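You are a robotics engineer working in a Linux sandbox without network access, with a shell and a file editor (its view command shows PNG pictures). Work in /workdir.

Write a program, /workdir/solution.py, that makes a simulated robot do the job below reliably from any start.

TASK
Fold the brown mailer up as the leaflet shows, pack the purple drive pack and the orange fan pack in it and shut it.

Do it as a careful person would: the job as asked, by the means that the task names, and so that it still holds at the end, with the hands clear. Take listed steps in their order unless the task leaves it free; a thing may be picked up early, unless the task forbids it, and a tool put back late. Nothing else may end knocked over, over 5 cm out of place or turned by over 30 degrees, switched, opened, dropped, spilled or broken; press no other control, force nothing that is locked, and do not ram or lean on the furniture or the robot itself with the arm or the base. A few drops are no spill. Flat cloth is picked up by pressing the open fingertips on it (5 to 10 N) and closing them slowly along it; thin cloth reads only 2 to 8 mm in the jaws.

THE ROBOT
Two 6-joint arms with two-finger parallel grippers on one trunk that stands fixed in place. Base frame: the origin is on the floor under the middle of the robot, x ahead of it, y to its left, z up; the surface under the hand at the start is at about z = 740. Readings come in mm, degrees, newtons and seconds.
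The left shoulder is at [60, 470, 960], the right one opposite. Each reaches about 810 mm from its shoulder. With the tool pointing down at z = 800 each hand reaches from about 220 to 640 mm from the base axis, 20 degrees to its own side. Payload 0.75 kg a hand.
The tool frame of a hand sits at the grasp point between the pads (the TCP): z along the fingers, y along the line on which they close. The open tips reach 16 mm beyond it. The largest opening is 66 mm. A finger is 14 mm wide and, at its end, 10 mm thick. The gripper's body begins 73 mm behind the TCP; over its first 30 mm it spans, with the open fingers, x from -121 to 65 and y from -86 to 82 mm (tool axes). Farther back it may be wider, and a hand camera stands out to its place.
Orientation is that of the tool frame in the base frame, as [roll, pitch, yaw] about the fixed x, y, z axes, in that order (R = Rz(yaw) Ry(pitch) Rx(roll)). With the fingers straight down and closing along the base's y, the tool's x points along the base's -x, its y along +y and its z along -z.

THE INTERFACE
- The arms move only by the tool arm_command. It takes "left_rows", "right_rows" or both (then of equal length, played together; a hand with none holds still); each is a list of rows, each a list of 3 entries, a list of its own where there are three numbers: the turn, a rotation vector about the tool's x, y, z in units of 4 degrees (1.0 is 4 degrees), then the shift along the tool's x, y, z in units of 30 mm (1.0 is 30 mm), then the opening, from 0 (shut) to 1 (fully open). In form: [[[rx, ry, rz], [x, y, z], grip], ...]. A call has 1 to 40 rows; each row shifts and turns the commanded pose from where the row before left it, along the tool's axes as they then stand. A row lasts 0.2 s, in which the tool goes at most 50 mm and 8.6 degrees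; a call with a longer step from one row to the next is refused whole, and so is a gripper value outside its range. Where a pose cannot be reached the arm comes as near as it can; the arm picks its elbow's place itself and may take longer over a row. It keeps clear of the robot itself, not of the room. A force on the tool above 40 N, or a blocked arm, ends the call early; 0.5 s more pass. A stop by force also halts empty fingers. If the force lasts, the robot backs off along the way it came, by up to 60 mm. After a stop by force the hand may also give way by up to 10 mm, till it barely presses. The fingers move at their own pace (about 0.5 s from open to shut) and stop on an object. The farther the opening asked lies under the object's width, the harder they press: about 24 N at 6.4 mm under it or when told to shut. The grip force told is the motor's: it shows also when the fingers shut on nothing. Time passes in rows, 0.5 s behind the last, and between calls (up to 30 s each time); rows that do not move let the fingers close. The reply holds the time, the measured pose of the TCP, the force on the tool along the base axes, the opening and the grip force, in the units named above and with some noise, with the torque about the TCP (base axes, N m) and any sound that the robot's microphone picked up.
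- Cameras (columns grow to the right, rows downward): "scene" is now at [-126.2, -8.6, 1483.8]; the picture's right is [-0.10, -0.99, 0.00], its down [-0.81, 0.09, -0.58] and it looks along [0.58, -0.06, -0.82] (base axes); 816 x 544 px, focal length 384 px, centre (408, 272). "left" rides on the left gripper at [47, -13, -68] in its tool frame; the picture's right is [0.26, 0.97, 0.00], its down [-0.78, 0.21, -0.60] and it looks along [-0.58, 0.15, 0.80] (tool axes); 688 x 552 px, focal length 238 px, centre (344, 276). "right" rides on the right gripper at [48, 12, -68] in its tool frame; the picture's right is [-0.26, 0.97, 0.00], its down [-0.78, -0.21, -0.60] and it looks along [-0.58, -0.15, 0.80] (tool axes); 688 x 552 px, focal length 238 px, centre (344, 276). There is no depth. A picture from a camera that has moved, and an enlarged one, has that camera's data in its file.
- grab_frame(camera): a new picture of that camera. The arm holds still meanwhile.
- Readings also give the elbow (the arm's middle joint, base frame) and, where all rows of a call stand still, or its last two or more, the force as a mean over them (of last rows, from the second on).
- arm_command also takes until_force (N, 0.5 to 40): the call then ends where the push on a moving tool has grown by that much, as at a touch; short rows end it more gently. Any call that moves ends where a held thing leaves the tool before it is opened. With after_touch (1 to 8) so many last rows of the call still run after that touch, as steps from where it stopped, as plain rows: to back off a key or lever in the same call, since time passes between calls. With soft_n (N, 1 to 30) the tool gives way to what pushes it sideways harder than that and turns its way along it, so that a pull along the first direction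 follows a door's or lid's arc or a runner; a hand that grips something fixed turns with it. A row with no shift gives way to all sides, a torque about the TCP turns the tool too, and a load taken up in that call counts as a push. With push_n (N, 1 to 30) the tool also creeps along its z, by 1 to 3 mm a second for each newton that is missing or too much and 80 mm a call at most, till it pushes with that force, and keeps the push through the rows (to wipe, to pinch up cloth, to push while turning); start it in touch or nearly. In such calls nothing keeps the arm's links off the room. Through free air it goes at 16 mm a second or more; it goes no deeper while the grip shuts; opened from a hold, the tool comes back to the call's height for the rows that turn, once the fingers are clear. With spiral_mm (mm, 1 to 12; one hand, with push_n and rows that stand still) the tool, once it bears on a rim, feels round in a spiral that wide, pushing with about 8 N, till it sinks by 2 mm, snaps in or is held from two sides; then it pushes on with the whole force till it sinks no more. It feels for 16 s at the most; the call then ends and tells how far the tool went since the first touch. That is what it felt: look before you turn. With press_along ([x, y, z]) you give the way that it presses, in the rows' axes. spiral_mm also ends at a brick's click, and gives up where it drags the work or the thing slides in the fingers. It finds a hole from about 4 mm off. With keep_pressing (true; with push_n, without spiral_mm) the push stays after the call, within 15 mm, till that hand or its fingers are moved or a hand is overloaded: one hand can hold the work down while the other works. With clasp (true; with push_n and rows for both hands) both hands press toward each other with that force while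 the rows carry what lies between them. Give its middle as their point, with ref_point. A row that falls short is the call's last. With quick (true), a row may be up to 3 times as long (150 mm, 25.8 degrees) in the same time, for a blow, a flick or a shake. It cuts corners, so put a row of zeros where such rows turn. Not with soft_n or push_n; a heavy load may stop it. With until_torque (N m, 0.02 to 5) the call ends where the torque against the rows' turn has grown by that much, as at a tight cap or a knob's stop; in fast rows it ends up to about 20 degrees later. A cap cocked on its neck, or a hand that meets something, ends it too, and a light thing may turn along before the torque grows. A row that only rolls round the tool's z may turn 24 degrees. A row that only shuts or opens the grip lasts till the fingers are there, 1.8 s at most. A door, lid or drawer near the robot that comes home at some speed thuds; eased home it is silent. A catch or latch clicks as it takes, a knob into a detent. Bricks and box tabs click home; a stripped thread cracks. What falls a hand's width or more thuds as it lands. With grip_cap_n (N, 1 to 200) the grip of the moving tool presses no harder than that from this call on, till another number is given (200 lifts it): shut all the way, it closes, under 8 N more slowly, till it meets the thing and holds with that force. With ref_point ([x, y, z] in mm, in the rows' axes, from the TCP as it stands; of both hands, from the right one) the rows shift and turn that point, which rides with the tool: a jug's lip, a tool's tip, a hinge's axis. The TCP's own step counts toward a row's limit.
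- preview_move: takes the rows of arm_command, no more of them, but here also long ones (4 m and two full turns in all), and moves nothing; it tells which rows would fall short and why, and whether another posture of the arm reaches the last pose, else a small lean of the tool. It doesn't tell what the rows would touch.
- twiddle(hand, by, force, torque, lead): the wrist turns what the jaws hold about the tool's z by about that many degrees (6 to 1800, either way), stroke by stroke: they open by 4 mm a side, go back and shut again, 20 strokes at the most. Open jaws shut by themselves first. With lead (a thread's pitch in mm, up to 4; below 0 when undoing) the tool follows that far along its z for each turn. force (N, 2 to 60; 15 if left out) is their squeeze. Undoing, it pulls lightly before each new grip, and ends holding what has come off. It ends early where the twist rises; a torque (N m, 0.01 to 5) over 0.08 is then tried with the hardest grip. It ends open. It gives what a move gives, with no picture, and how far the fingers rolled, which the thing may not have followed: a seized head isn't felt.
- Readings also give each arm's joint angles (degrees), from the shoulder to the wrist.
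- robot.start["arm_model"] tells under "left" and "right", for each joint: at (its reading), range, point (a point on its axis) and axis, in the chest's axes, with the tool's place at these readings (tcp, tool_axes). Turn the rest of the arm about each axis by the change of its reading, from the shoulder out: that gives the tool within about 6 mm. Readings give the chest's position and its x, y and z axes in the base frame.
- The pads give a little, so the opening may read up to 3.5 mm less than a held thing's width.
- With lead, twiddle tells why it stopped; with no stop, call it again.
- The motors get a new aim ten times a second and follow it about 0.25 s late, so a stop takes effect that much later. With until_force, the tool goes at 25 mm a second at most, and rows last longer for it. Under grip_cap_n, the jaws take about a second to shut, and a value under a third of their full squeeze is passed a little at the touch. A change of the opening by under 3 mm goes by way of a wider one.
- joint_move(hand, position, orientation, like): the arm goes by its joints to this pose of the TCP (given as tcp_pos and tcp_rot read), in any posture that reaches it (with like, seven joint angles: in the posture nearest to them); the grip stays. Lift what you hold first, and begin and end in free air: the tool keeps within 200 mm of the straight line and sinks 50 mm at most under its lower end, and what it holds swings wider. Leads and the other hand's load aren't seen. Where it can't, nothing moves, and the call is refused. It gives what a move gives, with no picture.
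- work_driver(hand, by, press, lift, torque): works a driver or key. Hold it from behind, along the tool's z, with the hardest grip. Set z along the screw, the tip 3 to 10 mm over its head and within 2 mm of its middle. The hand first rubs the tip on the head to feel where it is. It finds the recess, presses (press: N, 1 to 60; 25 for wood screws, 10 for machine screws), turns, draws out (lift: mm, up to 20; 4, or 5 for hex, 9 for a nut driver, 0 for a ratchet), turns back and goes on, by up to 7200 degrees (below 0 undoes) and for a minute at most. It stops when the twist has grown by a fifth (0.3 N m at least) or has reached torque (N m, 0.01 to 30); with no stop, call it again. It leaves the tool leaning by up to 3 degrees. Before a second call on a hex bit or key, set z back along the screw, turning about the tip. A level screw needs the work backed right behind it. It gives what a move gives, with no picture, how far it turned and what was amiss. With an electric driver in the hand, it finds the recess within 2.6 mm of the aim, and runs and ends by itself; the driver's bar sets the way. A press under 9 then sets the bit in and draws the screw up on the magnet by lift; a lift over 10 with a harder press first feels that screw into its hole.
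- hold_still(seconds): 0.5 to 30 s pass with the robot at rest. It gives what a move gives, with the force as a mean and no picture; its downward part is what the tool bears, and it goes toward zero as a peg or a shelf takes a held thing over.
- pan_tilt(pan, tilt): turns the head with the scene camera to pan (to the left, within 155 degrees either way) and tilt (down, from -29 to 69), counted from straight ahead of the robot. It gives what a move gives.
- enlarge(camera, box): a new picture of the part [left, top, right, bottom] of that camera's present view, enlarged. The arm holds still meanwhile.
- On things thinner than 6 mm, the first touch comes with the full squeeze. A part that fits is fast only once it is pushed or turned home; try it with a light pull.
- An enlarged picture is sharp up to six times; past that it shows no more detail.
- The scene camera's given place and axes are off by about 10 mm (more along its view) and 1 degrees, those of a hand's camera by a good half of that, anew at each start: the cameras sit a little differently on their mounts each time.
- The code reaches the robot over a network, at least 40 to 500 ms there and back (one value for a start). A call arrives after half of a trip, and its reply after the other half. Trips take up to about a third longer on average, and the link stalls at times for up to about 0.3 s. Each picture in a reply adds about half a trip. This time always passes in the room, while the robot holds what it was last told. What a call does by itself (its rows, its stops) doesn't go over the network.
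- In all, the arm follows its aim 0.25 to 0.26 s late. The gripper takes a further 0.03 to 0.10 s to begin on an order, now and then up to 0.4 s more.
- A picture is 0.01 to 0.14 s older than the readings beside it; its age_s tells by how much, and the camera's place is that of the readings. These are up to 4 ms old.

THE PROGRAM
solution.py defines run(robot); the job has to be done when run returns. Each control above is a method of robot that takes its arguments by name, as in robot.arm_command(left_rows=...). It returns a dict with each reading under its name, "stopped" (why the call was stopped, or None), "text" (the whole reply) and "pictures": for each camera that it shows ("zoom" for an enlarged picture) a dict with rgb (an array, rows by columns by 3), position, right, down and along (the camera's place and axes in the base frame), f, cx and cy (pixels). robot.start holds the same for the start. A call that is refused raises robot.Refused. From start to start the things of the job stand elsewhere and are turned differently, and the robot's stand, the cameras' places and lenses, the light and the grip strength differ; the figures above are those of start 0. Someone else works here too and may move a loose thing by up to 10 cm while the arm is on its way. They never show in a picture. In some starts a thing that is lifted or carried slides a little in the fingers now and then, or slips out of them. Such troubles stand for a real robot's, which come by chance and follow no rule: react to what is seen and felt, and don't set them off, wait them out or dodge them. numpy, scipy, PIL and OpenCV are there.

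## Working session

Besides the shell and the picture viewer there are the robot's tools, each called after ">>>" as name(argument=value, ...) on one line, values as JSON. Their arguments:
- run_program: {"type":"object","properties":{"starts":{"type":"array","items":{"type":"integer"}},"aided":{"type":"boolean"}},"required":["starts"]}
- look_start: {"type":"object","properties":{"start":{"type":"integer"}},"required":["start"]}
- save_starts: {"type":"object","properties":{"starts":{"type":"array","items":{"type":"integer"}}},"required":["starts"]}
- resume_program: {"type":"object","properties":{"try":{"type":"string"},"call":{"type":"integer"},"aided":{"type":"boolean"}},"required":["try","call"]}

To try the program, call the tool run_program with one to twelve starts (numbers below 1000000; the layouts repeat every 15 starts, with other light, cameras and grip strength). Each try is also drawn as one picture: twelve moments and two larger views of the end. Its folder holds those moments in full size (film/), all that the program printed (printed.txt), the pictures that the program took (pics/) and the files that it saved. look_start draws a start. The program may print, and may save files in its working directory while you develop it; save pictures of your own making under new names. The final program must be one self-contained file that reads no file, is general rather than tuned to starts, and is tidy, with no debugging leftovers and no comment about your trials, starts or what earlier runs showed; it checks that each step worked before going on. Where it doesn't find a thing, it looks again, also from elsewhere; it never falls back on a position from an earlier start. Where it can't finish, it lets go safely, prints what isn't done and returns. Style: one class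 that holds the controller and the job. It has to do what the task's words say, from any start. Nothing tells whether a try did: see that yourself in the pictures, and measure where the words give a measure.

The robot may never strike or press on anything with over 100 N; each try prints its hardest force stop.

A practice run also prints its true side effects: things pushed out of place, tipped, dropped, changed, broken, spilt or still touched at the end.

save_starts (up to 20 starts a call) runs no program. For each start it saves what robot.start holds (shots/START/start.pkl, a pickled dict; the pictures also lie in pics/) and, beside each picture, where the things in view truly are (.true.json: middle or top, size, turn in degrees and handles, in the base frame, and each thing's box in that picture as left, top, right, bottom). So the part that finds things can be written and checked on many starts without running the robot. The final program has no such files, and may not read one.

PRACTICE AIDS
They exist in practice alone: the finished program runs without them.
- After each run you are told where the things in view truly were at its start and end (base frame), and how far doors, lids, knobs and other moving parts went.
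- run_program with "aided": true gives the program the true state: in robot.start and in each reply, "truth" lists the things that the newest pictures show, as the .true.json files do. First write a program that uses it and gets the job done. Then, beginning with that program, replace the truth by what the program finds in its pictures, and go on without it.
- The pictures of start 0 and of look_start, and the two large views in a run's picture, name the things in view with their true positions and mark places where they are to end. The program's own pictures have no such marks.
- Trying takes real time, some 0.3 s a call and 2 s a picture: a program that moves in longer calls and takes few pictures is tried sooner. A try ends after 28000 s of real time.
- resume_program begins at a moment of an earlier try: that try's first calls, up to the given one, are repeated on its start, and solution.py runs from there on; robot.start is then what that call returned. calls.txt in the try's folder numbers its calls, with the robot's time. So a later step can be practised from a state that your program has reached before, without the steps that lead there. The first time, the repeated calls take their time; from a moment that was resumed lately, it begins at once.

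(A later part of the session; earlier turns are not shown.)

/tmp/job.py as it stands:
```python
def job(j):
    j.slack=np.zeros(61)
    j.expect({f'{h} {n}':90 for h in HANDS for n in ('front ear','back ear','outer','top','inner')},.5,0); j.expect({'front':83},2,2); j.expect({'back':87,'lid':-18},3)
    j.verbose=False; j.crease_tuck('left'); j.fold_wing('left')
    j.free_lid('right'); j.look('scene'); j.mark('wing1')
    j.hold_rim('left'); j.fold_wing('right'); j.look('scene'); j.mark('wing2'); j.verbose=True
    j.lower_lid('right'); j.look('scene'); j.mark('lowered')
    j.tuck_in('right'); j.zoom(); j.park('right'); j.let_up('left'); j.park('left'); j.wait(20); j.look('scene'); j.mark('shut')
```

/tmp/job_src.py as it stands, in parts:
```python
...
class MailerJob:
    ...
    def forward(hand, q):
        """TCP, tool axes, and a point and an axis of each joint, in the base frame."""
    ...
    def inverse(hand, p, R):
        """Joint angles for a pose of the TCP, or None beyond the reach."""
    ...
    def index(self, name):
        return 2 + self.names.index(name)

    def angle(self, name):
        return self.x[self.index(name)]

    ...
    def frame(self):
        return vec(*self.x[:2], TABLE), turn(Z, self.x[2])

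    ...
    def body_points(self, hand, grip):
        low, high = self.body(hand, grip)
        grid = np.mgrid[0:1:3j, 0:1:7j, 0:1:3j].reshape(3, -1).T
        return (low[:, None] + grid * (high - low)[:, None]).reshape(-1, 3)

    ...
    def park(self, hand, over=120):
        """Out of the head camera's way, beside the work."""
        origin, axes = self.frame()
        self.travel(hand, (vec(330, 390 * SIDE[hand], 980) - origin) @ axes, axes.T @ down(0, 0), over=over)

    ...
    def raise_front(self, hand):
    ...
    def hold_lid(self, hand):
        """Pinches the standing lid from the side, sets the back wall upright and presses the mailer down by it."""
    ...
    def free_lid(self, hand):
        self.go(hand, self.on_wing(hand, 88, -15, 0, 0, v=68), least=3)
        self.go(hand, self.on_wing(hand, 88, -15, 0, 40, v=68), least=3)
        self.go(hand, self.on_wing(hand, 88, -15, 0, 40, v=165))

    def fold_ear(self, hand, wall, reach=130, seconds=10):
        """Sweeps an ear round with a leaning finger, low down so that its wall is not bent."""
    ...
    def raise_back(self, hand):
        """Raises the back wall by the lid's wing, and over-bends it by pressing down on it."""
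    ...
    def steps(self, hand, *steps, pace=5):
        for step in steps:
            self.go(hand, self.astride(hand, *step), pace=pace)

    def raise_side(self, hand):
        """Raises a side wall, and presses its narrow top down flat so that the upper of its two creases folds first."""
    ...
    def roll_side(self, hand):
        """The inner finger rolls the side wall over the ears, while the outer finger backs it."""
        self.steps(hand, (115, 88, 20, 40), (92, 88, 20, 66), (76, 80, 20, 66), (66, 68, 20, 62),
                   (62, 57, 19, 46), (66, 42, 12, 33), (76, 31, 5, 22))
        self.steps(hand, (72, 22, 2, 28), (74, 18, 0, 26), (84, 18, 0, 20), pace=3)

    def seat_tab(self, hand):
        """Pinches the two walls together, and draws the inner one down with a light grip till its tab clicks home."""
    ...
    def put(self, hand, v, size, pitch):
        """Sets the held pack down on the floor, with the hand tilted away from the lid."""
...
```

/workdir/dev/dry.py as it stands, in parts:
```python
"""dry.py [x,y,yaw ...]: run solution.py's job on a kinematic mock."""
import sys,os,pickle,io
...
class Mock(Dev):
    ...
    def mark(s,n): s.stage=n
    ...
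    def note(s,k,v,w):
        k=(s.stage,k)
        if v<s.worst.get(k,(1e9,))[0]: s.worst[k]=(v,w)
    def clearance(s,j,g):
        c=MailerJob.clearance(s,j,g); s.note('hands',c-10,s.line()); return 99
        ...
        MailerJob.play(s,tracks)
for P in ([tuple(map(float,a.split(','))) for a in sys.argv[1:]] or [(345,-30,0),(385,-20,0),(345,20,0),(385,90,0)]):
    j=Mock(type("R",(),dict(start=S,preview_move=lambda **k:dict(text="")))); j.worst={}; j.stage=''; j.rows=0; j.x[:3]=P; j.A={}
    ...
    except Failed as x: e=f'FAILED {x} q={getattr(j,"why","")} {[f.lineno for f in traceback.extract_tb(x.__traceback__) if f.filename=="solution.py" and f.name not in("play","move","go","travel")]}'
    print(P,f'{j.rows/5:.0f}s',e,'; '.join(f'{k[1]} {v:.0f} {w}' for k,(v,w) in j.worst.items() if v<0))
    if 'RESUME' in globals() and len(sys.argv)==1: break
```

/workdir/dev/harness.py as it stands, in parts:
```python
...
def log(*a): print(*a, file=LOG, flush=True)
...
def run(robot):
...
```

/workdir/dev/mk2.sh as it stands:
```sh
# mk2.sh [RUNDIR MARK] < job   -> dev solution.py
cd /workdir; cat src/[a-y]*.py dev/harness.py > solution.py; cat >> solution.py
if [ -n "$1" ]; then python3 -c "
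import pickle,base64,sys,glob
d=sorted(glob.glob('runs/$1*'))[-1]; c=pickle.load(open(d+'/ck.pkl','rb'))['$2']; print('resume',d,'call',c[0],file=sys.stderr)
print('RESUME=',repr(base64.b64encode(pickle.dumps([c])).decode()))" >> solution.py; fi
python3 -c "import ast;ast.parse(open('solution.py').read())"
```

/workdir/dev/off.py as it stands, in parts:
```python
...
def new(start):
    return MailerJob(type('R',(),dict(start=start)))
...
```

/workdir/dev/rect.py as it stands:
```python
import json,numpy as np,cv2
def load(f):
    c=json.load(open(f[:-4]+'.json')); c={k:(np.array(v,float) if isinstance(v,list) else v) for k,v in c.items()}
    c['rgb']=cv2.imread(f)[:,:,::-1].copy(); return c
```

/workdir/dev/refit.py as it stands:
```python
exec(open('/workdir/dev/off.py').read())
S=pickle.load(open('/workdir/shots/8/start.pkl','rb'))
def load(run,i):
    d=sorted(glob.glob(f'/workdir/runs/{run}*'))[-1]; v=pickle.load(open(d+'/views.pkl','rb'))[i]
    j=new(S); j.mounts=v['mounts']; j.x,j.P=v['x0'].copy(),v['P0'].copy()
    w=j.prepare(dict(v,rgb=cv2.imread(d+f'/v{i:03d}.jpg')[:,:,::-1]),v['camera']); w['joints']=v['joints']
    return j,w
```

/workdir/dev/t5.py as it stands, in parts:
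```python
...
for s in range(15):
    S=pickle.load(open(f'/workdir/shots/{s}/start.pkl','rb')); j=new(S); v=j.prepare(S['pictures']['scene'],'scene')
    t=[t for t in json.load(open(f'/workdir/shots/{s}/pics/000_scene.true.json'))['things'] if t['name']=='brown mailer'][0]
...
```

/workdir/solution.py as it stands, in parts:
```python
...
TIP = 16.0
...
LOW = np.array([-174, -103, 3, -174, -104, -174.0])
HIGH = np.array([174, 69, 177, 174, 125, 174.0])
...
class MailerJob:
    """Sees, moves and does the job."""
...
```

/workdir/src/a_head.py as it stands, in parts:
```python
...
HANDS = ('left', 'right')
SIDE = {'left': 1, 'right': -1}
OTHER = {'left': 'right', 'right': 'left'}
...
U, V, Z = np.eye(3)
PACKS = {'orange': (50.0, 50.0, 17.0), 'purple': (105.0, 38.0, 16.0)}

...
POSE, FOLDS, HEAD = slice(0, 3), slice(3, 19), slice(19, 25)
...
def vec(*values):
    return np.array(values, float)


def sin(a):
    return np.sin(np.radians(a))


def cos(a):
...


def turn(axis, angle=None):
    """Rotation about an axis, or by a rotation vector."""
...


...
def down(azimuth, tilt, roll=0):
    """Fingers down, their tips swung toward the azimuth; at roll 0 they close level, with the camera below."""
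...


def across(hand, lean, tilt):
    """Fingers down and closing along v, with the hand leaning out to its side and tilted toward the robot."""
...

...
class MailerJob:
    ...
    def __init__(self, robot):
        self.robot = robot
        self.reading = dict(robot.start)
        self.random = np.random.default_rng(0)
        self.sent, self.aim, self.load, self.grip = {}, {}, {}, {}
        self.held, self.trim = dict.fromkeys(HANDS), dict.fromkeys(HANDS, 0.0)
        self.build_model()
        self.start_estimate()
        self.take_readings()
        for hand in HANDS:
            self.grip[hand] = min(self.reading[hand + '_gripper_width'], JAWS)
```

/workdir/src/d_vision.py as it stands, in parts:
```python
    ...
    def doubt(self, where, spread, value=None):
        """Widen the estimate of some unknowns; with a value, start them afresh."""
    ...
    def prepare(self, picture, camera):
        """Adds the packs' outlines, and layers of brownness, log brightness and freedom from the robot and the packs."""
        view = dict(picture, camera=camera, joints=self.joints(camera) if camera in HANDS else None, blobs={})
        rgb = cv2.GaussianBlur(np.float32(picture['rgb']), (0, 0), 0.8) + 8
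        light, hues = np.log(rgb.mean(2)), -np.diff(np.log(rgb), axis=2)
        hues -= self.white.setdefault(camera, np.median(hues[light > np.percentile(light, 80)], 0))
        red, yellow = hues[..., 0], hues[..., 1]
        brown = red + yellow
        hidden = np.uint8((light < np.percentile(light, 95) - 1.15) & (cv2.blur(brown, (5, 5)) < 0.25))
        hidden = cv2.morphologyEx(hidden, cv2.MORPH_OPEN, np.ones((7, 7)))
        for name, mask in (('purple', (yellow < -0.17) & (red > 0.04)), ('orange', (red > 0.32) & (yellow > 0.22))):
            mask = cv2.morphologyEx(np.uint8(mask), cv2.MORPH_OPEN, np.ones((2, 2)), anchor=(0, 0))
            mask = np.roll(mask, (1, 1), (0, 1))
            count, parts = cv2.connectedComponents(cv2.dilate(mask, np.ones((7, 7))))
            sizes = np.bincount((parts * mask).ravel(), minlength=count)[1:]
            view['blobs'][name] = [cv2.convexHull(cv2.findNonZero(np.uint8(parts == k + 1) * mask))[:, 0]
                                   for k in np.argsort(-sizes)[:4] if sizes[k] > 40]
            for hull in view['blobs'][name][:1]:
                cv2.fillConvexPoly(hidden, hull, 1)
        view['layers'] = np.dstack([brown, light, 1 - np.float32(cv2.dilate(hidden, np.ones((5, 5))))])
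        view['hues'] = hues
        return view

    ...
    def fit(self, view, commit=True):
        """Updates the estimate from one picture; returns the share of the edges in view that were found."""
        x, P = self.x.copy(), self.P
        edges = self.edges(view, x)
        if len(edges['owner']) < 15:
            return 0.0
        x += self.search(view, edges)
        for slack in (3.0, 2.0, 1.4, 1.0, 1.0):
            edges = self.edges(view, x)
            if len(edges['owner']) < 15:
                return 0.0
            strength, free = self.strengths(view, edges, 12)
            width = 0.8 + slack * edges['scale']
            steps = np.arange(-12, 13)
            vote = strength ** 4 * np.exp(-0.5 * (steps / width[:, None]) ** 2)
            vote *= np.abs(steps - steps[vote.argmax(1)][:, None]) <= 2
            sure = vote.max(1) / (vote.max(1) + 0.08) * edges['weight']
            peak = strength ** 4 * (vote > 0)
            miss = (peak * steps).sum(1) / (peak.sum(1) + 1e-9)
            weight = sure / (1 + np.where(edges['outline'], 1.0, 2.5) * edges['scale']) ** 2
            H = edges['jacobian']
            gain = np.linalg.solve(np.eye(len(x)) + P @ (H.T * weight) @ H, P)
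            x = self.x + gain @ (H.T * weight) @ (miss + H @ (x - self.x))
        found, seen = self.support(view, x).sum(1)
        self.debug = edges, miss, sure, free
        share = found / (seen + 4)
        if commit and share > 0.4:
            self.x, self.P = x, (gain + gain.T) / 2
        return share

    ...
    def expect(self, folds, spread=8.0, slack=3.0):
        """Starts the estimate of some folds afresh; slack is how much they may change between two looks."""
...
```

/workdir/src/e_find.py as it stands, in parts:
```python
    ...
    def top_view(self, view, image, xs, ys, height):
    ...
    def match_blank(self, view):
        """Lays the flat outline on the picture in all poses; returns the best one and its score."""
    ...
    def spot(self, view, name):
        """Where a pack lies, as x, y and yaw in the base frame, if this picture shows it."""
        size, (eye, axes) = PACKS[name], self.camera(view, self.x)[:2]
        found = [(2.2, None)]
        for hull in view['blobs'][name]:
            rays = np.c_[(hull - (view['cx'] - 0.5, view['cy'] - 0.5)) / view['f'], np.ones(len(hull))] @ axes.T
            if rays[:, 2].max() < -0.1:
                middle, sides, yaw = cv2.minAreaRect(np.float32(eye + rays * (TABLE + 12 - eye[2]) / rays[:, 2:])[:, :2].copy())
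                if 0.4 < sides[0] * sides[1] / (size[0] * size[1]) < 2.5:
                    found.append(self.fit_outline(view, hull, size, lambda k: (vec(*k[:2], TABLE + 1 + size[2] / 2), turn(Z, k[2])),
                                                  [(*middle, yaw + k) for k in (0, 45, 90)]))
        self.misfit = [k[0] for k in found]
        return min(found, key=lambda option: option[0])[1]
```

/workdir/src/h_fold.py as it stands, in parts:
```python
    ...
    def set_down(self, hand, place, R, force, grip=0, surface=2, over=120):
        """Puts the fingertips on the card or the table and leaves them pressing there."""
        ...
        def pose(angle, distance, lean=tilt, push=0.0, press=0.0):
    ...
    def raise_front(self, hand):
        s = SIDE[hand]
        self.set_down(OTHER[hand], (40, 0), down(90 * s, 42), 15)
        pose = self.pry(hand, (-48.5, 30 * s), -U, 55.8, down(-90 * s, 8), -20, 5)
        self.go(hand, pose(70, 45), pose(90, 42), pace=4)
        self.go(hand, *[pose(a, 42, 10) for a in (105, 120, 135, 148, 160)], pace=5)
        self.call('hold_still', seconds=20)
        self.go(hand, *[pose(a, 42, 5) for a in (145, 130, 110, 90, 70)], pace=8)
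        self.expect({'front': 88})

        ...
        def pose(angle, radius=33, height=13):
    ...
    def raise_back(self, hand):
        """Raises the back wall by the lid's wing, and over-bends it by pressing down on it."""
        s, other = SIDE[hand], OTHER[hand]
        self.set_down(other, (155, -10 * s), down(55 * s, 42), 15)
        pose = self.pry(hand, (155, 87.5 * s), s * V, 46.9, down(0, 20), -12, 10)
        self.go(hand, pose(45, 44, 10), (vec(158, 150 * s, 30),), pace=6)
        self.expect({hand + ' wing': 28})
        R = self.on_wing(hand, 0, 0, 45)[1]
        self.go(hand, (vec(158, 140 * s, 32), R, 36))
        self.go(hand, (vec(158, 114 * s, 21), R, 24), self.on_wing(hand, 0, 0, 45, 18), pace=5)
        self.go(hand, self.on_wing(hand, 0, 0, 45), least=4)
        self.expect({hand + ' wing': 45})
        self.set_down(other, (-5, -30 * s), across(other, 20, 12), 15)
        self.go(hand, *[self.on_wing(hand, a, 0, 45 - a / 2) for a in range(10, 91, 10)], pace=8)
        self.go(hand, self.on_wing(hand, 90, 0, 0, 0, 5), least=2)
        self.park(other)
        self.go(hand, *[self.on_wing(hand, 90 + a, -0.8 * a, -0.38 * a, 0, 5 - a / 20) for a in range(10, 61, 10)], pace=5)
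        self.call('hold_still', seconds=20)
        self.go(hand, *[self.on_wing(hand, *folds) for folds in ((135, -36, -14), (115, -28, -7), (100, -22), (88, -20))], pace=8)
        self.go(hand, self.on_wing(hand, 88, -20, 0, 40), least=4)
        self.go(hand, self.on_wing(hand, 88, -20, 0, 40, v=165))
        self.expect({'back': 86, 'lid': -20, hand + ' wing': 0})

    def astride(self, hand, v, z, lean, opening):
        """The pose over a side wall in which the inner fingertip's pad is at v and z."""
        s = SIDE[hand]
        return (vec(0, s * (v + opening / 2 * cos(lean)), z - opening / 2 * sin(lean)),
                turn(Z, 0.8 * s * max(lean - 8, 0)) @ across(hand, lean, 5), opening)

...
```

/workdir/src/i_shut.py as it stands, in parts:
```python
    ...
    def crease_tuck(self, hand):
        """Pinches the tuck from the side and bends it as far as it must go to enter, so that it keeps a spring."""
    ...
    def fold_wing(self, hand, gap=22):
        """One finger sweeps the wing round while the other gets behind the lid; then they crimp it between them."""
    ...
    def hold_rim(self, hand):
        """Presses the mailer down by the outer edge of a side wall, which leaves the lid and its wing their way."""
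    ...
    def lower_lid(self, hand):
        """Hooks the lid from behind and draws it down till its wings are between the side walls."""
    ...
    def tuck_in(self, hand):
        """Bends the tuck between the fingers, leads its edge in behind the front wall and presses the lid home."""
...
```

View /tmp/m.png

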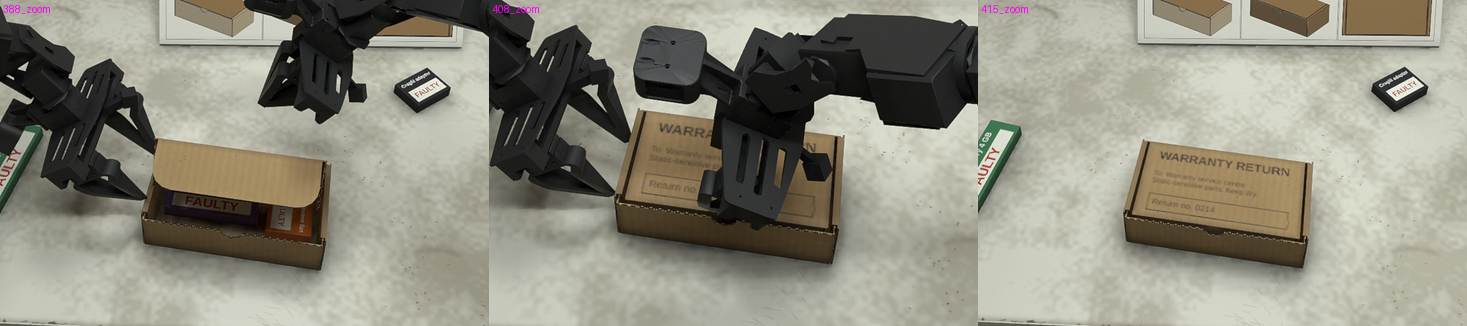

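```bash
cd /workdir
cat dev/lay.py; cat dev/layouts.txt; python3 - <<'E'
import json,glob
for s in (0,4):
    for t in json.load(open(glob.glob(f'shots/{s}/pics/*scene.true.json')[0])).get('things',[]) if 0 else []: pass
d=json.load(open(glob.glob('shots/4/pics/*scene*true.json')[0])); print(type(d)); 
for t in (d if isinstance(d,list) else d.get('things')): print({k:v for k,v in t.items() if k in('name','centre','size','yaw')})
E
```

```text
import sys,json,glob; sys.path.insert(0,'/workdir/dev')
from rect import *
def truth(s):
    T={}
    for f in glob.glob(f'/workdir/shots/{s}/pics/*.true.json'):
        for t in json.load(open(f))['things']: T[t['name']]=t
    return T
if __name__=='__main__':
  ims=[]
  for s in range(15):
    c=load(f'/workdir/shots/{s}/pics/000_scene.png'); S=.36
    x,y=np.meshgrid(np.arange(800,100,-1/S),np.arange(560,-520,-1/S),indexing='ij')
    d=np.stack([x,y,0*x+742],-1)-c['position']; z=d@c['along']
    im=cv2.remap(c['rgb'],(c['cx']+c['f']*(d@c['right'])/z).astype('f4'),(c['cy']+c['f']*(d@c['down'])/z).astype('f4'),cv2.INTER_LINEAR)
    px=lambda P:np.round(np.c_[(560-P[:,1])*S,(800-P[:,0])*S]).astype('i4')
    for n,t in truth(s).items():
        if 'yaw' not in t or not(n=='brown mailer' or n.endswith('pack')): continue
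        a=np.radians(t['yaw']+(90 if n=='brown mailer' else 0)); M=np.array([[np.cos(a),-np.sin(a)],[np.sin(a),np.cos(a)]])
        if n=='brown mailer':
            H=np.array([(-104,93),(-86,137),(-50,137),(-43,211),(43,211),(50,137),(178,134),(199,87),(250,83)]); P=np.r_[H,H[::-1]*[1,-1]]
        else: P=np.array([(1,1),(1,-1),(-1,-1),(-1,1)])*np.array(t['size'][:2])/2
        cv2.polylines(im,[px(P@M.T+t['centre'][:2])],True,(255,0,0),1)
    cv2.drawMarker(im,tuple(px(np.array([[320,0]]))[0]),(0,0,255)); cv2.putText(im,str(s),(3,15),0,.5,(255,255,0),2); ims.append(im)
  ims.append(im*0); cv2.imwrite('/tmp/m.png',np.vstack([np.hstack(ims[i:i+4]) for i in range(0,16,4)])[:,:,::-1])
398.0,115.0,30.0
330.0,-18.0,14.0
334.0,105.0,-10.0
366.0,-50.0,-3.0
321.0,50.0,31.0
344.0,103.0,-23.0
340.0,0.0,-16.0
402.0,-7.0,-34.0
330.0,-57.0,-2.0
379.0,54.0,-22.0
392.0,6.0,-6.0
353.0,-73.0,28.0
324.0,5.0,10.0
289.0,-82.0,-14.0
291.0,47.0,-36.0
<class 'dict'>
{'name': 'brown mailer', 'centre': [321.0, 50.0, 741.0], 'size': [191.0, 97.0, 2.0], 'yaw': -59.0}
{'name': 'purple drive pack', 'centre': [455.0, 234.0, 750.0], 'size': [105.0, 38.0, 16.0], 'yaw': -167.0}
{'name': 'brown mailer inside', 'size': [152.0, 71.0], 'yaw': -59.0}
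{'name': 'orange fan pack', 'centre': [280.0, -191.0, 748.0], 'size': [50.0, 50.0, 17.0], 'yaw': 160.0}
{'name': 'brown mailer left lid wing', 'centre': [397.0, 221.0, 741.0]}
{'name': 'brown mailer left back ear', 'centre': [327.0, 187.0, 741.0]}
{'name': 'brown mailer right front ear', 'centre': [315.0, -86.0, 741.0]}
{'name': 'brown mailer back wall', 'centre': [387.0, 89.0, 741.0]}
{'name': 'brown mailer right outer wall', 'centre': [384.0, -56.0, 741.0]}
{'name': 'brown mailer lid', 'centre': [451.0, 128.0, 741.0]}
{'name': 'brown mailer right wall top', 'centre': [399.0, -82.0, 741.0]}
{'name': 'brown mailer right inner wall', 'centre': [415.0, -108.0, 741.0]}
{'name': 'brown mailer left outer wall', 'centre': [257.0, 157.0, 741.0]}
{'name': 'brown mailer left wall top', 'centre': [242.0, 183.0, 741.0]}
{'name': 'brown mailer tuck flap', 'centre': [514.0, 165.0, 741.0]}
{'name': 'brown mailer left inner wall', 'centre': [227.0, 209.0, 741.0]}
```

```bash
cd /workdir && python3 dev/lay.py
```

```text
(no output)
```

View /tmp/m.png

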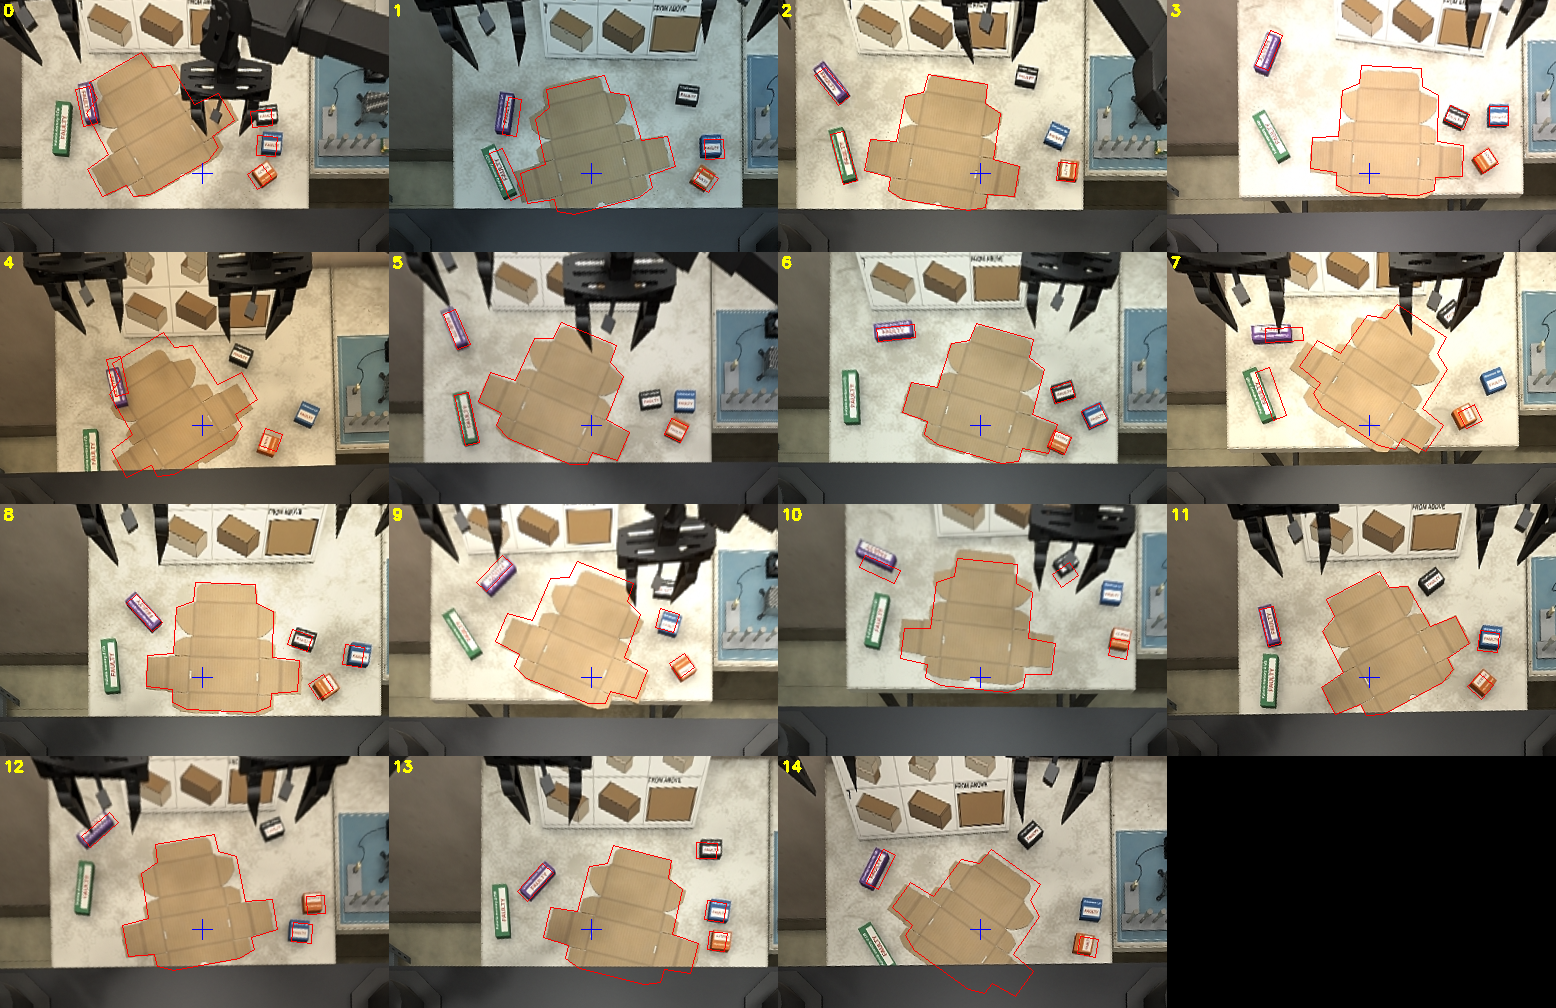

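```bash
cd /workdir && cat > /tmp/g2.py <<'E'
import subprocess,sys
job='''
def job(j):
    j.mark('front'); j.raise_front(FH); j.park(FH,90); 
    j.mark('back'); j.raise_back(BH)
    j.mark('ears'); j.hold_lid('left'); j.fold_ear('right','front',136); j.fold_ear('right','back',148); j.free_lid('left'); j.hold_lid('right'); j.fold_ear('left','front',136); j.fold_ear('left','back',148)
    for h in HANDS:
        j.mark('side'+h[0])
        if h=='right': j.free_lid('right'); j.hold_lid('left')
        j.raise_side(h); j.roll_side(h); j.seat_tab(h); j.expect({f'{h} {n}':90 for n in ('outer','top','inner')}); j.steps(h,(83,100,0,22))
    j.free_lid('left'); j.mark('put'); j.park('left'); j.put('right',-55,PACKS['orange'],0); j.park('right'); j.put('left',28,PACKS['purple'],0)
    j.mark('shut'); a=WH; b=OTHER[a]; j.park('left'); j.hold_lid(a); j.crease_tuck(b); j.fold_wing(b); j.free_lid(a); j.hold_rim(b); j.fold_wing(a); j.lower_lid(a); j.tuck_in(a)
'''
open('/tmp/job.py','w').write(job); subprocess.run('bash dev/mk2.sh < /tmp/job.py',shell=True)
src=open('dev/dry.py').read(); exec(src[:src.index('for P in')])
LOWP={}
op=Mock.play
def play(s,tracks):
    o,M=s.frame()
    for h,t in tracks.items():
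        for q,g,F in t:
            p,R=s.forward(h,q)[:2]; X=(s.body_points(h,g)@R.T+p-o)@M; LOWP.setdefault(s.stage,[]).append(X[X[:,2]<24])
    op(s,tracks)
Mock.play=play
Mock.room=lambda s,*a:99
FH,BH='right','left'
for P in [(385,0,0),(315,0,0),(335,0,0),(355,0,0),(410,0,0),(385,100,0),(385,-60,0),(370,0,12),(370,0,-12)]:
    WH='left' if P[1]>0 else 'right'
    j=Mock(type("R",(),dict(start=S))); j.worst={}; j.stage=''; j.rows=0; j.x[:3]=P; j.A={}
    for h in HANDS: j.aim[h]=j.inverse(h,vec(330,390*SIDE[h],996),down(0,0))
    try: job(j); e=''
    except Failed as x: e=f'FAILED {j.stage} {x} q={getattr(j,"why","")} {[f.name for f in traceback.extract_tb(x.__traceback__)][2:4]}'
    print(P,f'{j.rows/5:.0f}s',e,'; '.join(f'{k[0]} {k[1]} {v:.0f}' for k,(v,w) in j.worst.items() if v<0 and '/' not in k[1]),flush=True)
    if P==(385,0,0): pickle.dump(LOWP,open('/tmp/low.pkl','wb'))
E
time python3 /tmp/g2.py; python3 - <<'E'
import pickle,numpy as np
L=pickle.load(open('/tmp/low.pkl','rb'))
for k,v in L.items():
    X=np.vstack(v); out=X[(np.abs(X[:,1])>100)|(np.abs(X[:,0])>100)]
    for s in (1,-1):
        Y=out[out[:,1]*s>0]
        if len(Y): print(k,s,Y.min(0).round(),Y.max(0).round())
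E
```

```text
(385, 0, 0) 545s  front hands -0; back hands -10
(315, 0, 0) 547s  front r platform -4; front hands -0; back r platform -15; back r wrist -5; back hands -10; back l limit -2; ears l platform -24; ears r platform -24; sidel l platform -4; sider r platform -4; shut r platform -2
(335, 0, 0) 547s  front hands -0; back r wrist -3; back hands -10; ears l platform -4; ears r platform -4
(355, 0, 0) 545s  front hands -0; back r wrist -0; back hands -10
(410, 0, 0) 547s  front hands -0; back hands -10
(385, 100, 0) 49s FAILED back the right hand cannot reach [155. -10.  32.] q=[ 48.  71.  33.   8.  35. -12.] ['raise_back', 'set_down'] front r limit -1; front hands -0; back hands -1
(385, -60, 0) 323s FAILED sider the right hand cannot reach [   0. -210.   25.] q=[  24.   17.  127.   35.   25. -176.] ['raise_side', 'steps'] front hands -0; back hands -10; back l limit -4
(370, 0, 12) 114s FAILED back the left hand cannot reach [  6. 109.  94.] q=[  26.   45.  120.  113.   82. -174.] ['raise_back', 'go'] front hands -0; back hands -10; back l limit -3
(370, 0, -12) 234s FAILED sidel the left hand cannot reach [  0. 210.  25.] q=[  29.   24.  111.   28.   34. -174.] ['raise_side', 'steps'] front hands -0; back r wrist -7; back hands -10; back l limit -3; ears r platform -14; sidel l limit -1
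front -1 [-130.  -48.   -0.] [-100.  -19.   24.]
back 1 [19.  0. -1.] [180. 223.  24.]
back -1 [114. -55.   1.] [167.  -1.  23.]
ears 1 [-91. 100.   8.] [ 91. 155.  24.]
ears -1 [ -91. -155.    8.] [  91. -100.   24.]
sidel 1 [-18. 100.  -0.] [ 11. 239.  24.]
sider -1 [ -18. -239.   -0.] [  11. -100.   24.]
real	1m37.762s
user	1m30.214s
sys	0m7.585s
```

```bash
cd /workdir && python3 - <<'E'
import pickle
S=pickle.load(open('shots/8/start.pkl','rb'))
print([j['range'] for j in S['arm_model']['left']['joints']] if 'joints' in S['arm_model']['left'] else S['arm_model']['left'].keys())
E
cat > dev/reach.py <<'E'
"""reach.py x,y,yaw ...: joint / platform / hand margins of solution.py's job per step (fast, never fails on limits)"""
src=open('/workdir/dev/dry.py').read(); exec(src[:src.index('for P in')])
import multiprocessing as mp
def solve(s,h,p,R):
    o,M=s.frame(); q=s.inverse(h,o+M@(p-TIP*R[:,2]),M@R)
    f=sys._getframe(1).f_code.co_name
    if f not in('move','travel'): return MailerJob.solve(s,h,p,R)
    return q
def where():
    f=sys._getframe(); L=[]
    while f:
        if f.f_code.co_filename=='solution.py' and f.f_code.co_name not in('play','move','go','travel','steps','set_down','pry'): L.append(f'{f.f_code.co_name}:{f.f_lineno}')
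        f=f.f_back
    return L[0]
def play(s,tracks):
    w=where(); s.stage=w.split(':')[0]; w=w.split(':')[1]
    for h,t in tracks.items():
        for q,g,F in t[::-2]:
            p,R=s.forward(h,q)[:2]; X=s.body_points(h,g)[:6*63]@R.T+p
            s.note(h[0]+' plat',np.maximum(X[:,0]-180,X[:,2]-845).min(),w); s.note(h[0]+' q4',q[4]-6,w)
            m=np.minimum(q-LOW,HIGH-q); s.note(h[0]+f' q{m.argmin()}',m.min()-3,w); s.note(h[0]+' q2',q[2]-15,w)
            s.note('hands',MailerJob.clearance(s,{**s.aim,h:q},{**s.grip,h:g})-8,w)
        s.aim[h],s.grip[h],s.load[h]=t[-1]
Mock.solve=solve; Mock.play=play; Mock.room=lambda s,*a:99
def one(P):
    j=Mock(type("R",(),dict(start=S))); j.worst={}; j.stage=''; j.rows=0; j.x[:3]=P; j.A={}
    for h in HANDS: j.aim[h]=j.inverse(h,vec(330,390*SIDE[h],996),down(0,0))
    try: job(j); e=''
    except Failed as x: e=f'FAILED {x} {[f.name for f in traceback.extract_tb(x.__traceback__)][2:4]}'
    return f'{P} {e} '+'; '.join(f'{k[0]}:{w} {k[1]} {v:.0f}' for k,(v,w) in j.worst.items() if v<-.5)
with mp.Pool(2) as pool:
    for r in pool.imap(one,[tuple(map(int,a.split(','))) for a in sys.argv[1:]]): print(r,flush=True)
E
sed -i "s/a=WH;/a='left' if j.x[1]>0 else 'right';/; s/j.raise_front(FH); j.park(FH,90); /FH,BH=('left','right') if j.x[1]>0 else ('right','left'); j.raise_front(FH); j.park(FH,90); j.park(BH)/" /tmp/job.py; bash dev/mk2.sh < /tmp/job.py; time python3 dev/reach.py 385,0,0 385,1,0 350,-30,0 385,-60,0 385,60,0 385,100,0 350,100,0 370,0,7 370,0,-7 315,40,0
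```

```text
dict_keys(['at', 'range', 'point', 'axis', 'slides', 'tcp', 'tool_axes'])
(385, 0, 0)  
(385, 1, 0)  
(350, -30, 0)  raise_side:899 r q5 -5
(385, -60, 0)  raise_back:865 l q1 -2; raise_side:900 r q5 -8
(385, 60, 0)  raise_back:865 r q1 -2; raise_side:900 l q5 -8
(385, 100, 0) FAILED the right hand cannot reach [ 155. -150.   29.] ['raise_back', 'pry'] 
(350, 100, 0)  raise_back:865 r q1 -5; raise_side:899 l q5 -8
(370, 0, 7)  raise_side:899 r q5 -3
(370, 0, -7)  raise_side:899 l q5 -3
(315, 40, 0)  raise_front:812 l plat -3; raise_back:873 l plat -11; let_up:695 l plat -11; fold_ear:855 r plat -20; fold_ear:855 l plat -20; raise_side:900 l q5 -8
real	0m24.467s
user	0m39.170s
sys	0m5.491s
```

```bash
cd /workdir && python3 - <<'E'
import pickle,glob,os
S=pickle.load(open('shots/8/start.pkl','rb'))
print(S['arm_model']['left']['range'])
for d in sorted(glob.glob('runs/*')):
    n=glob.glob(d+'/pics/*scene.png')
    if len(n)>0: print(os.path.basename(d),len(n),os.path.exists(d+'/views.pkl'),end='; ')
E
python3 - <<'E'
p='/workdir/src/h_fold.py'; s=open(p).read()
s=s.replace("self.set_down(other, (155, -10 * s), down(55 * s, 42), 15)","self.set_down(other, (155, -50 * s), down(55 * s, 44), 15)")
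s=s.replace("turn(Z, 0.8 * s * max(lean - 8, 0)) @","turn(Z, s * (0.8 * max(lean - 8, 0) + 0.16 * max(v - 125, 0))) @")
open(p,'w').write(s)
E
sed -i "s/FH,BH=('left','right') if j.x\[1\]>0 else ('right','left')/FH,BH=('right','left') if j.x[1]>0 else ('left','right')/" /tmp/job.py;  bash dev/mk2.sh < /tmp/job.py; python3 dev/reach.py 385,0,0 410,1,0 410,-40,0 410,50,0 345,-60,0 385,-60,0 385,100,0 345,100,0 370,1,7 370,1,-7 320,40,0 320,0,0
```

```text
[[-175.0, 175.0], [-104.0, 70.0], [0.0, 0.0], [2.0, 178.0], [-175.0, 175.0], [-105.0, 126.0], [-175.0, 175.0]]
002_start1 1 False; 003_start1 1 False; 004_start10 2 False; 005_start8 2 False; 006_start10 2 False; 006_start8 2 False; 007_start10 2 False; 008_start10 2 False; 009_start10 2 False; 010_start8 2 False; 011_start8 2 False; 012_start8 2 False; 013_start10 2 False; 014_start10 2 False; 015_start10 2 False; 016_start10 2 False; 017_start0 3 False; 017_start3 3 False; 017_start5 3 False; 017_start8 3 False; 018_start10 2 False; 018_start3 2 False; 018_start8 2 False; 019_start8 2 False; 020_start10 2 False; 020_start3 2 False; 020_start8 2 False; 021_start2 3 False; 021_start3 3 False; 021_start8 3 False; 022_start10 2 True; 022_start4 2 True; 022_start8 2 True; 023_start10 2 True; 023_start8 2 True; 024_start10 2 True; 027_start10 1 False; 027_start23 1 False; (385, 0, 0)  
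(410, 1, 0)  
(410, -40, 0)  
(410, 50, 0)  
(345, -60, 0)  
(385, -60, 0)  
(385, 100, 0)  raise_side:899 l q5 -5; put:958 r q1 -3
(345, 100, 0)  raise_side:900 l q5 -9
(370, 1, 7)  
(370, 1, -7)  
(320, 40, 0)  raise_front:812 r plat -1; raise_back:873 r plat -8; let_up:695 r plat -8; raise_back:879 l q5 -2; fold_ear:855 r plat -15; fold_ear:855 l plat -15
(320, 0, 0)  raise_front:812 l plat -1; raise_back:873 l plat -8; let_up:695 l plat -8; fold_ear:855 r plat -15; fold_ear:855 l plat -15
```

```bash
cd /workdir && python3 - <<'E'
p='/workdir/src/h_fold.py'; s=open(p).read()
s=s.replace("""        s = SIDE[hand]
        return (vec(0, s * (v + opening / 2 * cos(lean)), z - opening / 2 * sin(lean)),
                turn(Z, s * (0.8 * max(lean - 8, 0) + 0.16 * max(v - 125, 0))) @ across(hand, lean, 5), opening)""",
"""        s = SIDE[hand]
        twist = 0.8 * max(lean - 8, 0) + max(v - 125, 0) * (0.16 + max(s * self.x[1], 0) / 700)
        return (vec(0, s * (v + opening / 2 * cos(lean)), z - opening / 2 * sin(lean)),
                turn(Z, s * twist) @ across(hand, lean, 5), opening)""")
open(p,'w').write(s)
E
cat > src/g_plan.py <<'E'

    # ---------------------------------------------------------------- making room

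    def map_bench(self):
        """Marks, seen from above, what stands on the table besides the mailer and its packs, and finds the table's edge."""
        view = self.whole_scene
        rgb = np.log(cv2.GaussianBlur(np.float32(view['rgb']), (0, 0), 0.6) + 8)
        top = self.top_view(view, rgb, BENCH_X, BENCH_Y, 0)
        light, hues = top.mean(2), np.diff(top, axis=2)
        mailer = self.mark_out([self.flat_outline(name, self.x[POSE]) for name in self.names], 7)
        middle = (np.abs(BENCH_X - 430) < 130) & (np.abs(BENCH_Y) < 330)[:, None] & ~mailer
        hues -= np.median(hues[middle], 0)
        level = np.median(light[middle])
        local = cv2.medianBlur(np.uint8(np.clip(128 + 80 * (light - level), 0, 255)), 15) / 80 - 1.6 + level
        coloured = (np.abs(hues) > 0.13).any(2) & ~(mailer & (hues.sum(2) < 0.05))
        things = coloured | (light < level - 1.0) & ~mailer | (light < local - 0.22) & ~mailer
        clear = cv2.erode(np.uint8(~things & ~mailer & (light > level - 0.45)), np.ones((3, 7))) > 0
        self.edge = np.percentile(BENCH_X[clear[np.abs(BENCH_Y) < 330].argmax(1)], 25) - 9
        things &= BENCH_X > self.edge + 12
        for name, place in self.packs.items():
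            things &= ~self.mark_out([self.pack_outline(name, place)], 20)
        _, parts, stats, _ = cv2.connectedComponentsWithStats(np.uint8(things))
        self.things = things & (stats[parts, 2:4].max(2) > 8)

    def flat_outline(self, name, pose):
        return np.array(self.panels[name][2]) @ turn(Z, pose[2])[:2, :2].T + pose[:2]

    @staticmethod
    def pack_outline(name, place):
        return vec((1, 1), (1, -1), (-1, -1), (-1, 1)) * PACKS[name][:2] / 2 @ turn(Z, place[2])[:2, :2].T + place[:2]

    @staticmethod
    def mark_out(outlines, margin=0):
        """A mask of the bench with these outlines filled."""
        mask = np.zeros((len(BENCH_Y), len(BENCH_X)), np.uint8)
        for outline in outlines:
            cv2.fillPoly(mask, [np.int32(np.rint((outline - (BENCH_X[0], BENCH_Y[0])) / CELL))], 1)
        return CELL * cv2.distanceTransform(1 - mask, cv2.DIST_L2, 3) <= margin

    @staticmethod
    def gaps_to(mask):
        """A function that tells how far points (x, y) lie from a mask of the bench; negative inside it."""
        mask = cv2.morphologyEx(np.uint8(mask), cv2.MORPH_CLOSE, np.ones((7, 7)))
        gaps = CELL * (cv2.distanceTransform(1 - mask, cv2.DIST_L2, 3) - cv2.distanceTransform(mask, cv2.DIST_L2, 3))

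        def gap(points):
            cells = np.clip(np.rint((points - (BENCH_X[0], BENCH_Y[0])) / CELL).astype(int), 0, (len(BENCH_X) - 1, len(BENCH_Y) - 1))
            return gaps[cells[..., 1], cells[..., 0]]
        return gap

    def footprint(self, poses, fingers=False):
        """Points (x, y) of what lies flat of the mailer in each pose, and of where the fingers meet the table round it."""
        lying = ~self.carries[np.r_[False, np.abs(self.x[FOLDS]) > 60]].any(0)
        points = self.skin[1][lying[self.skin[0]], :2][::2]
        if fingers:
            reaches = [(u, s * v) for s in (1, -1) for u in (-15, 0, 15) for v in (222, 232, 240)]
            reaches += [(u, s * v) for s in (1, -1) for u in (145, 165) for v in (145, 158)] * bool(lying[self.names.index('lid')])
            points = np.vstack([points, reaches])
        poses = np.array(poses, float)[..., None, :]
        c, s = cos(poses[..., 2]), sin(poses[..., 2])
        return poses[..., :2] + np.stack([c * points[:, 0] - s * points[:, 1], s * points[:, 0] + c * points[:, 1]], -1)

    def plan_drag(self):
        """Poses through which to slide the mailer to where both arms can work on it and nothing is in its way."""
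        gap, here = self.gaps_to(self.things), self.x[POSE]

        def crowding(poses, margin, fingers=False):
            short = np.maximum(margin - gap(self.footprint(poses, fingers)), 0)
            return short.max(-1) + 0.01 * short.sum(-1)

        goals = np.vstack([np.mgrid[315:411:5, -60:101:5, -5:6:5].reshape(3, -1).T, here])
        x, y, yaw = goals.T
        cost = (crowding(goals, 16, True) + 0.03 * np.abs(x - 378) + 0.25 * np.maximum(350 - x, 0) + 0.03 * np.abs(y - 10) + 0.3 * np.abs(yaw)
                + 0.3 * np.maximum(self.edge + 122 - x, 0) * (self.angle('front') < 20))
        cost[-1] += -3 if 310 < here[0] < 412 and -62 < here[1] < 102 and abs(here[2]) < 5.5 else np.inf
        if cost.argmin() == len(goals) - 1:
            return []
        goal = goals[cost.argmin()]
        bends = np.mgrid[-30:31:30, -60:61:20, -1:2].reshape(3, -1).T * (1, 1, (goal[2] - here[2]) / 2)
        shares = np.linspace(0, 1, 9)[1:-1, None]
        paths = here + shares * (goal - here) + (1 - np.abs(2 * shares - 1)) * bends[:, None]
        best = (crowding(paths, 10).mean(1) + 0.02 * np.abs(bends).sum(1)).argmin()
        return [paths[best, 3], goal]
E
python3 - <<'E'
p='/workdir/src/a_head.py'; s=open(p).read()
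s=s.replace("PACKS = {","CELL = 3.0\nBENCH_X, BENCH_Y = np.arange(150, 780, CELL), np.arange(-540, 540, CELL)\nPACKS = {")
s=s.replace("self.sent, self.aim, self.load, self.grip = {}, {}, {}, {}","self.sent, self.aim, self.load, self.grip, self.packs = {}, {}, {}, {}, {}")
open(p,'w').write(s)
p='/workdir/src/e_find.py'; s=open(p).read()
s=s.replace("found = [(2.2, None)]","found = [(1.8 + 0.8 * np.linalg.norm(eye - self.frame()[0]) / view['f'], None)]").replace("        self.misfit = [k[0] for k in found]\n","")
open(p,'w').write(s)
p='/workdir/src/d_vision.py'; s=open(p).read()
s=s.replace("        self.debug = edges, miss, sure, free\n","").replace("        view['hues'] = hues\n","")
open(p,'w').write(s)
E
cat > dev/t8.py <<'E'
exec(open('/workdir/dev/off.py').read())
import json,os
def pic(f):
    d=json.load(open(f[:-4]+'.json')); d['rgb']=cv2.imread(f)[:,:,::-1].copy(); return d
ims=[]
for s in range(15):
    S=pickle.load(open(f'shots/{s}/start.pkl','rb')); j=new(S)
    r=sorted(glob.glob(f'runs/02[12]_start{s}/pics/*scene.png') or glob.glob(f'runs/017_start{s}/pics/*scene.png'))
    P=dict(S['pictures']['scene'])
    if r: P['rgb']=cv2.imread(r[1])[:,:,::-1].copy()
    v=j.whole_scene=j.prepare(P,'scene'); sc,pose=j.match_blank(v); j.doubt(POSE,(20,20,4),pose); j.fit(v)
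    for n in PACKS:
        k=j.spot(v,n)
        if k is not None: j.packs[n]=k
    j.map_bench(); t=time.time(); plan=j.plan_drag(); print(s,bool(r),j.x[:3].round(),'edge',j.edge,[p.round() for p in plan],list(j.packs),round(time.time()-t,1))
    im=j.top_view(v,v['rgb'],BENCH_X,BENCH_Y,0); im[j.things]=(255,0,0); im[:,np.abs(BENCH_X-j.edge).argmin()]=(0,255,255)
    for p in plan[-1:] or [j.x[:3]]:
        for c in ((j.footprint(p,True)-(BENCH_X[0],BENCH_Y[0]))/CELL).astype(int): cv2.circle(im,tuple(c),0,(0,0,255))
    im=np.ascontiguousarray(im.transpose(1,0,2)[::-1,::-1]); cv2.putText(im,str(s),(3,15),0,.5,(255,255,0),2); ims.append(im)
ims.append(im*0); cv2.imwrite('/tmp/m.png',np.vstack([np.hstack(ims[i:i+4]) for i in range(0,16,4)])[:,:,::-1])
E
python3 dev/t8.py | sed 's/array//g'
```

```text
0 True [397. 109.  29.] edge 219.0 [([331., 142.,  29.]), ([325.,  95.,   5.])] ['orange', 'purple'] 0.2
1 False [339. -10.  14.] edge 234.0 [([357., -15.,   7.]), ([375., -20.,   0.])] ['orange', 'purple'] 0.1
2 True [330. 100. -10.] edge 219.0 [([343.,  72.,  -5.]), ([355.,  45.,   0.])] ['orange', 'purple'] 0.1
3 True [363. -46.  -3.] edge 264.0 [([374., -41.,  -1.]), ([385., -35.,   0.])] ['orange', 'purple'] 0.1
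4 True [314.  61.  32.] edge 222.0 [([322.,  53.,  16.]), ([330.,  45.,   0.])] ['orange', 'purple'] 0.1
5 True [350. 102. -23.] edge 228.0 [([340.,  81., -14.]), ([330.,  60.,  -5.])] ['orange', 'purple'] 0.1
6 False [340.   4. -17.] edge 222.0 [([345.,  14.,  -8.]), ([350.,  25.,   0.])] ['orange', 'purple'] 0.2
7 False [399.   7. -33.] edge 261.0 [([349.,  -4., -16.]), ([360., -15.,   0.])] ['orange', 'purple'] 0.2
8 True [324. -58.  -2.] edge 216.0 [([340., -44.,  -4.]), ([355., -30.,  -5.])] ['orange', 'purple'] 0.1
9 False [379.  43. -23.] edge 264.0 [([352.,  26., -11.]), ([385.,  10.,   0.])] ['orange', 'purple'] 0.2
10 True [408.   5.  -6.] edge 282.0 [([406.,   8.,  -3.]), ([405.,  10.,   0.])] ['orange', 'purple'] 0.1
11 False [362. -69.  28.] edge 234.0 [([366., -37.,  14.]), ([370.,  -5.,   0.])] ['orange', 'purple'] 0.1
12 False [334.   6.  11.] edge 234.0 [([357.,   8.,   5.]), ([380.,  10.,   0.])] ['orange', 'purple'] 0.1
13 False [307. -87. -14.] edge 237.0 [([341., -58.,  -7.]), ([375., -30.,   0.])] ['orange', 'purple'] 0.1
14 False [297.  57. -35.] edge 234.0 [([313.,  19., -18.]), ([330., -20.,   0.])] ['orange', 'purple'] 0.2
```

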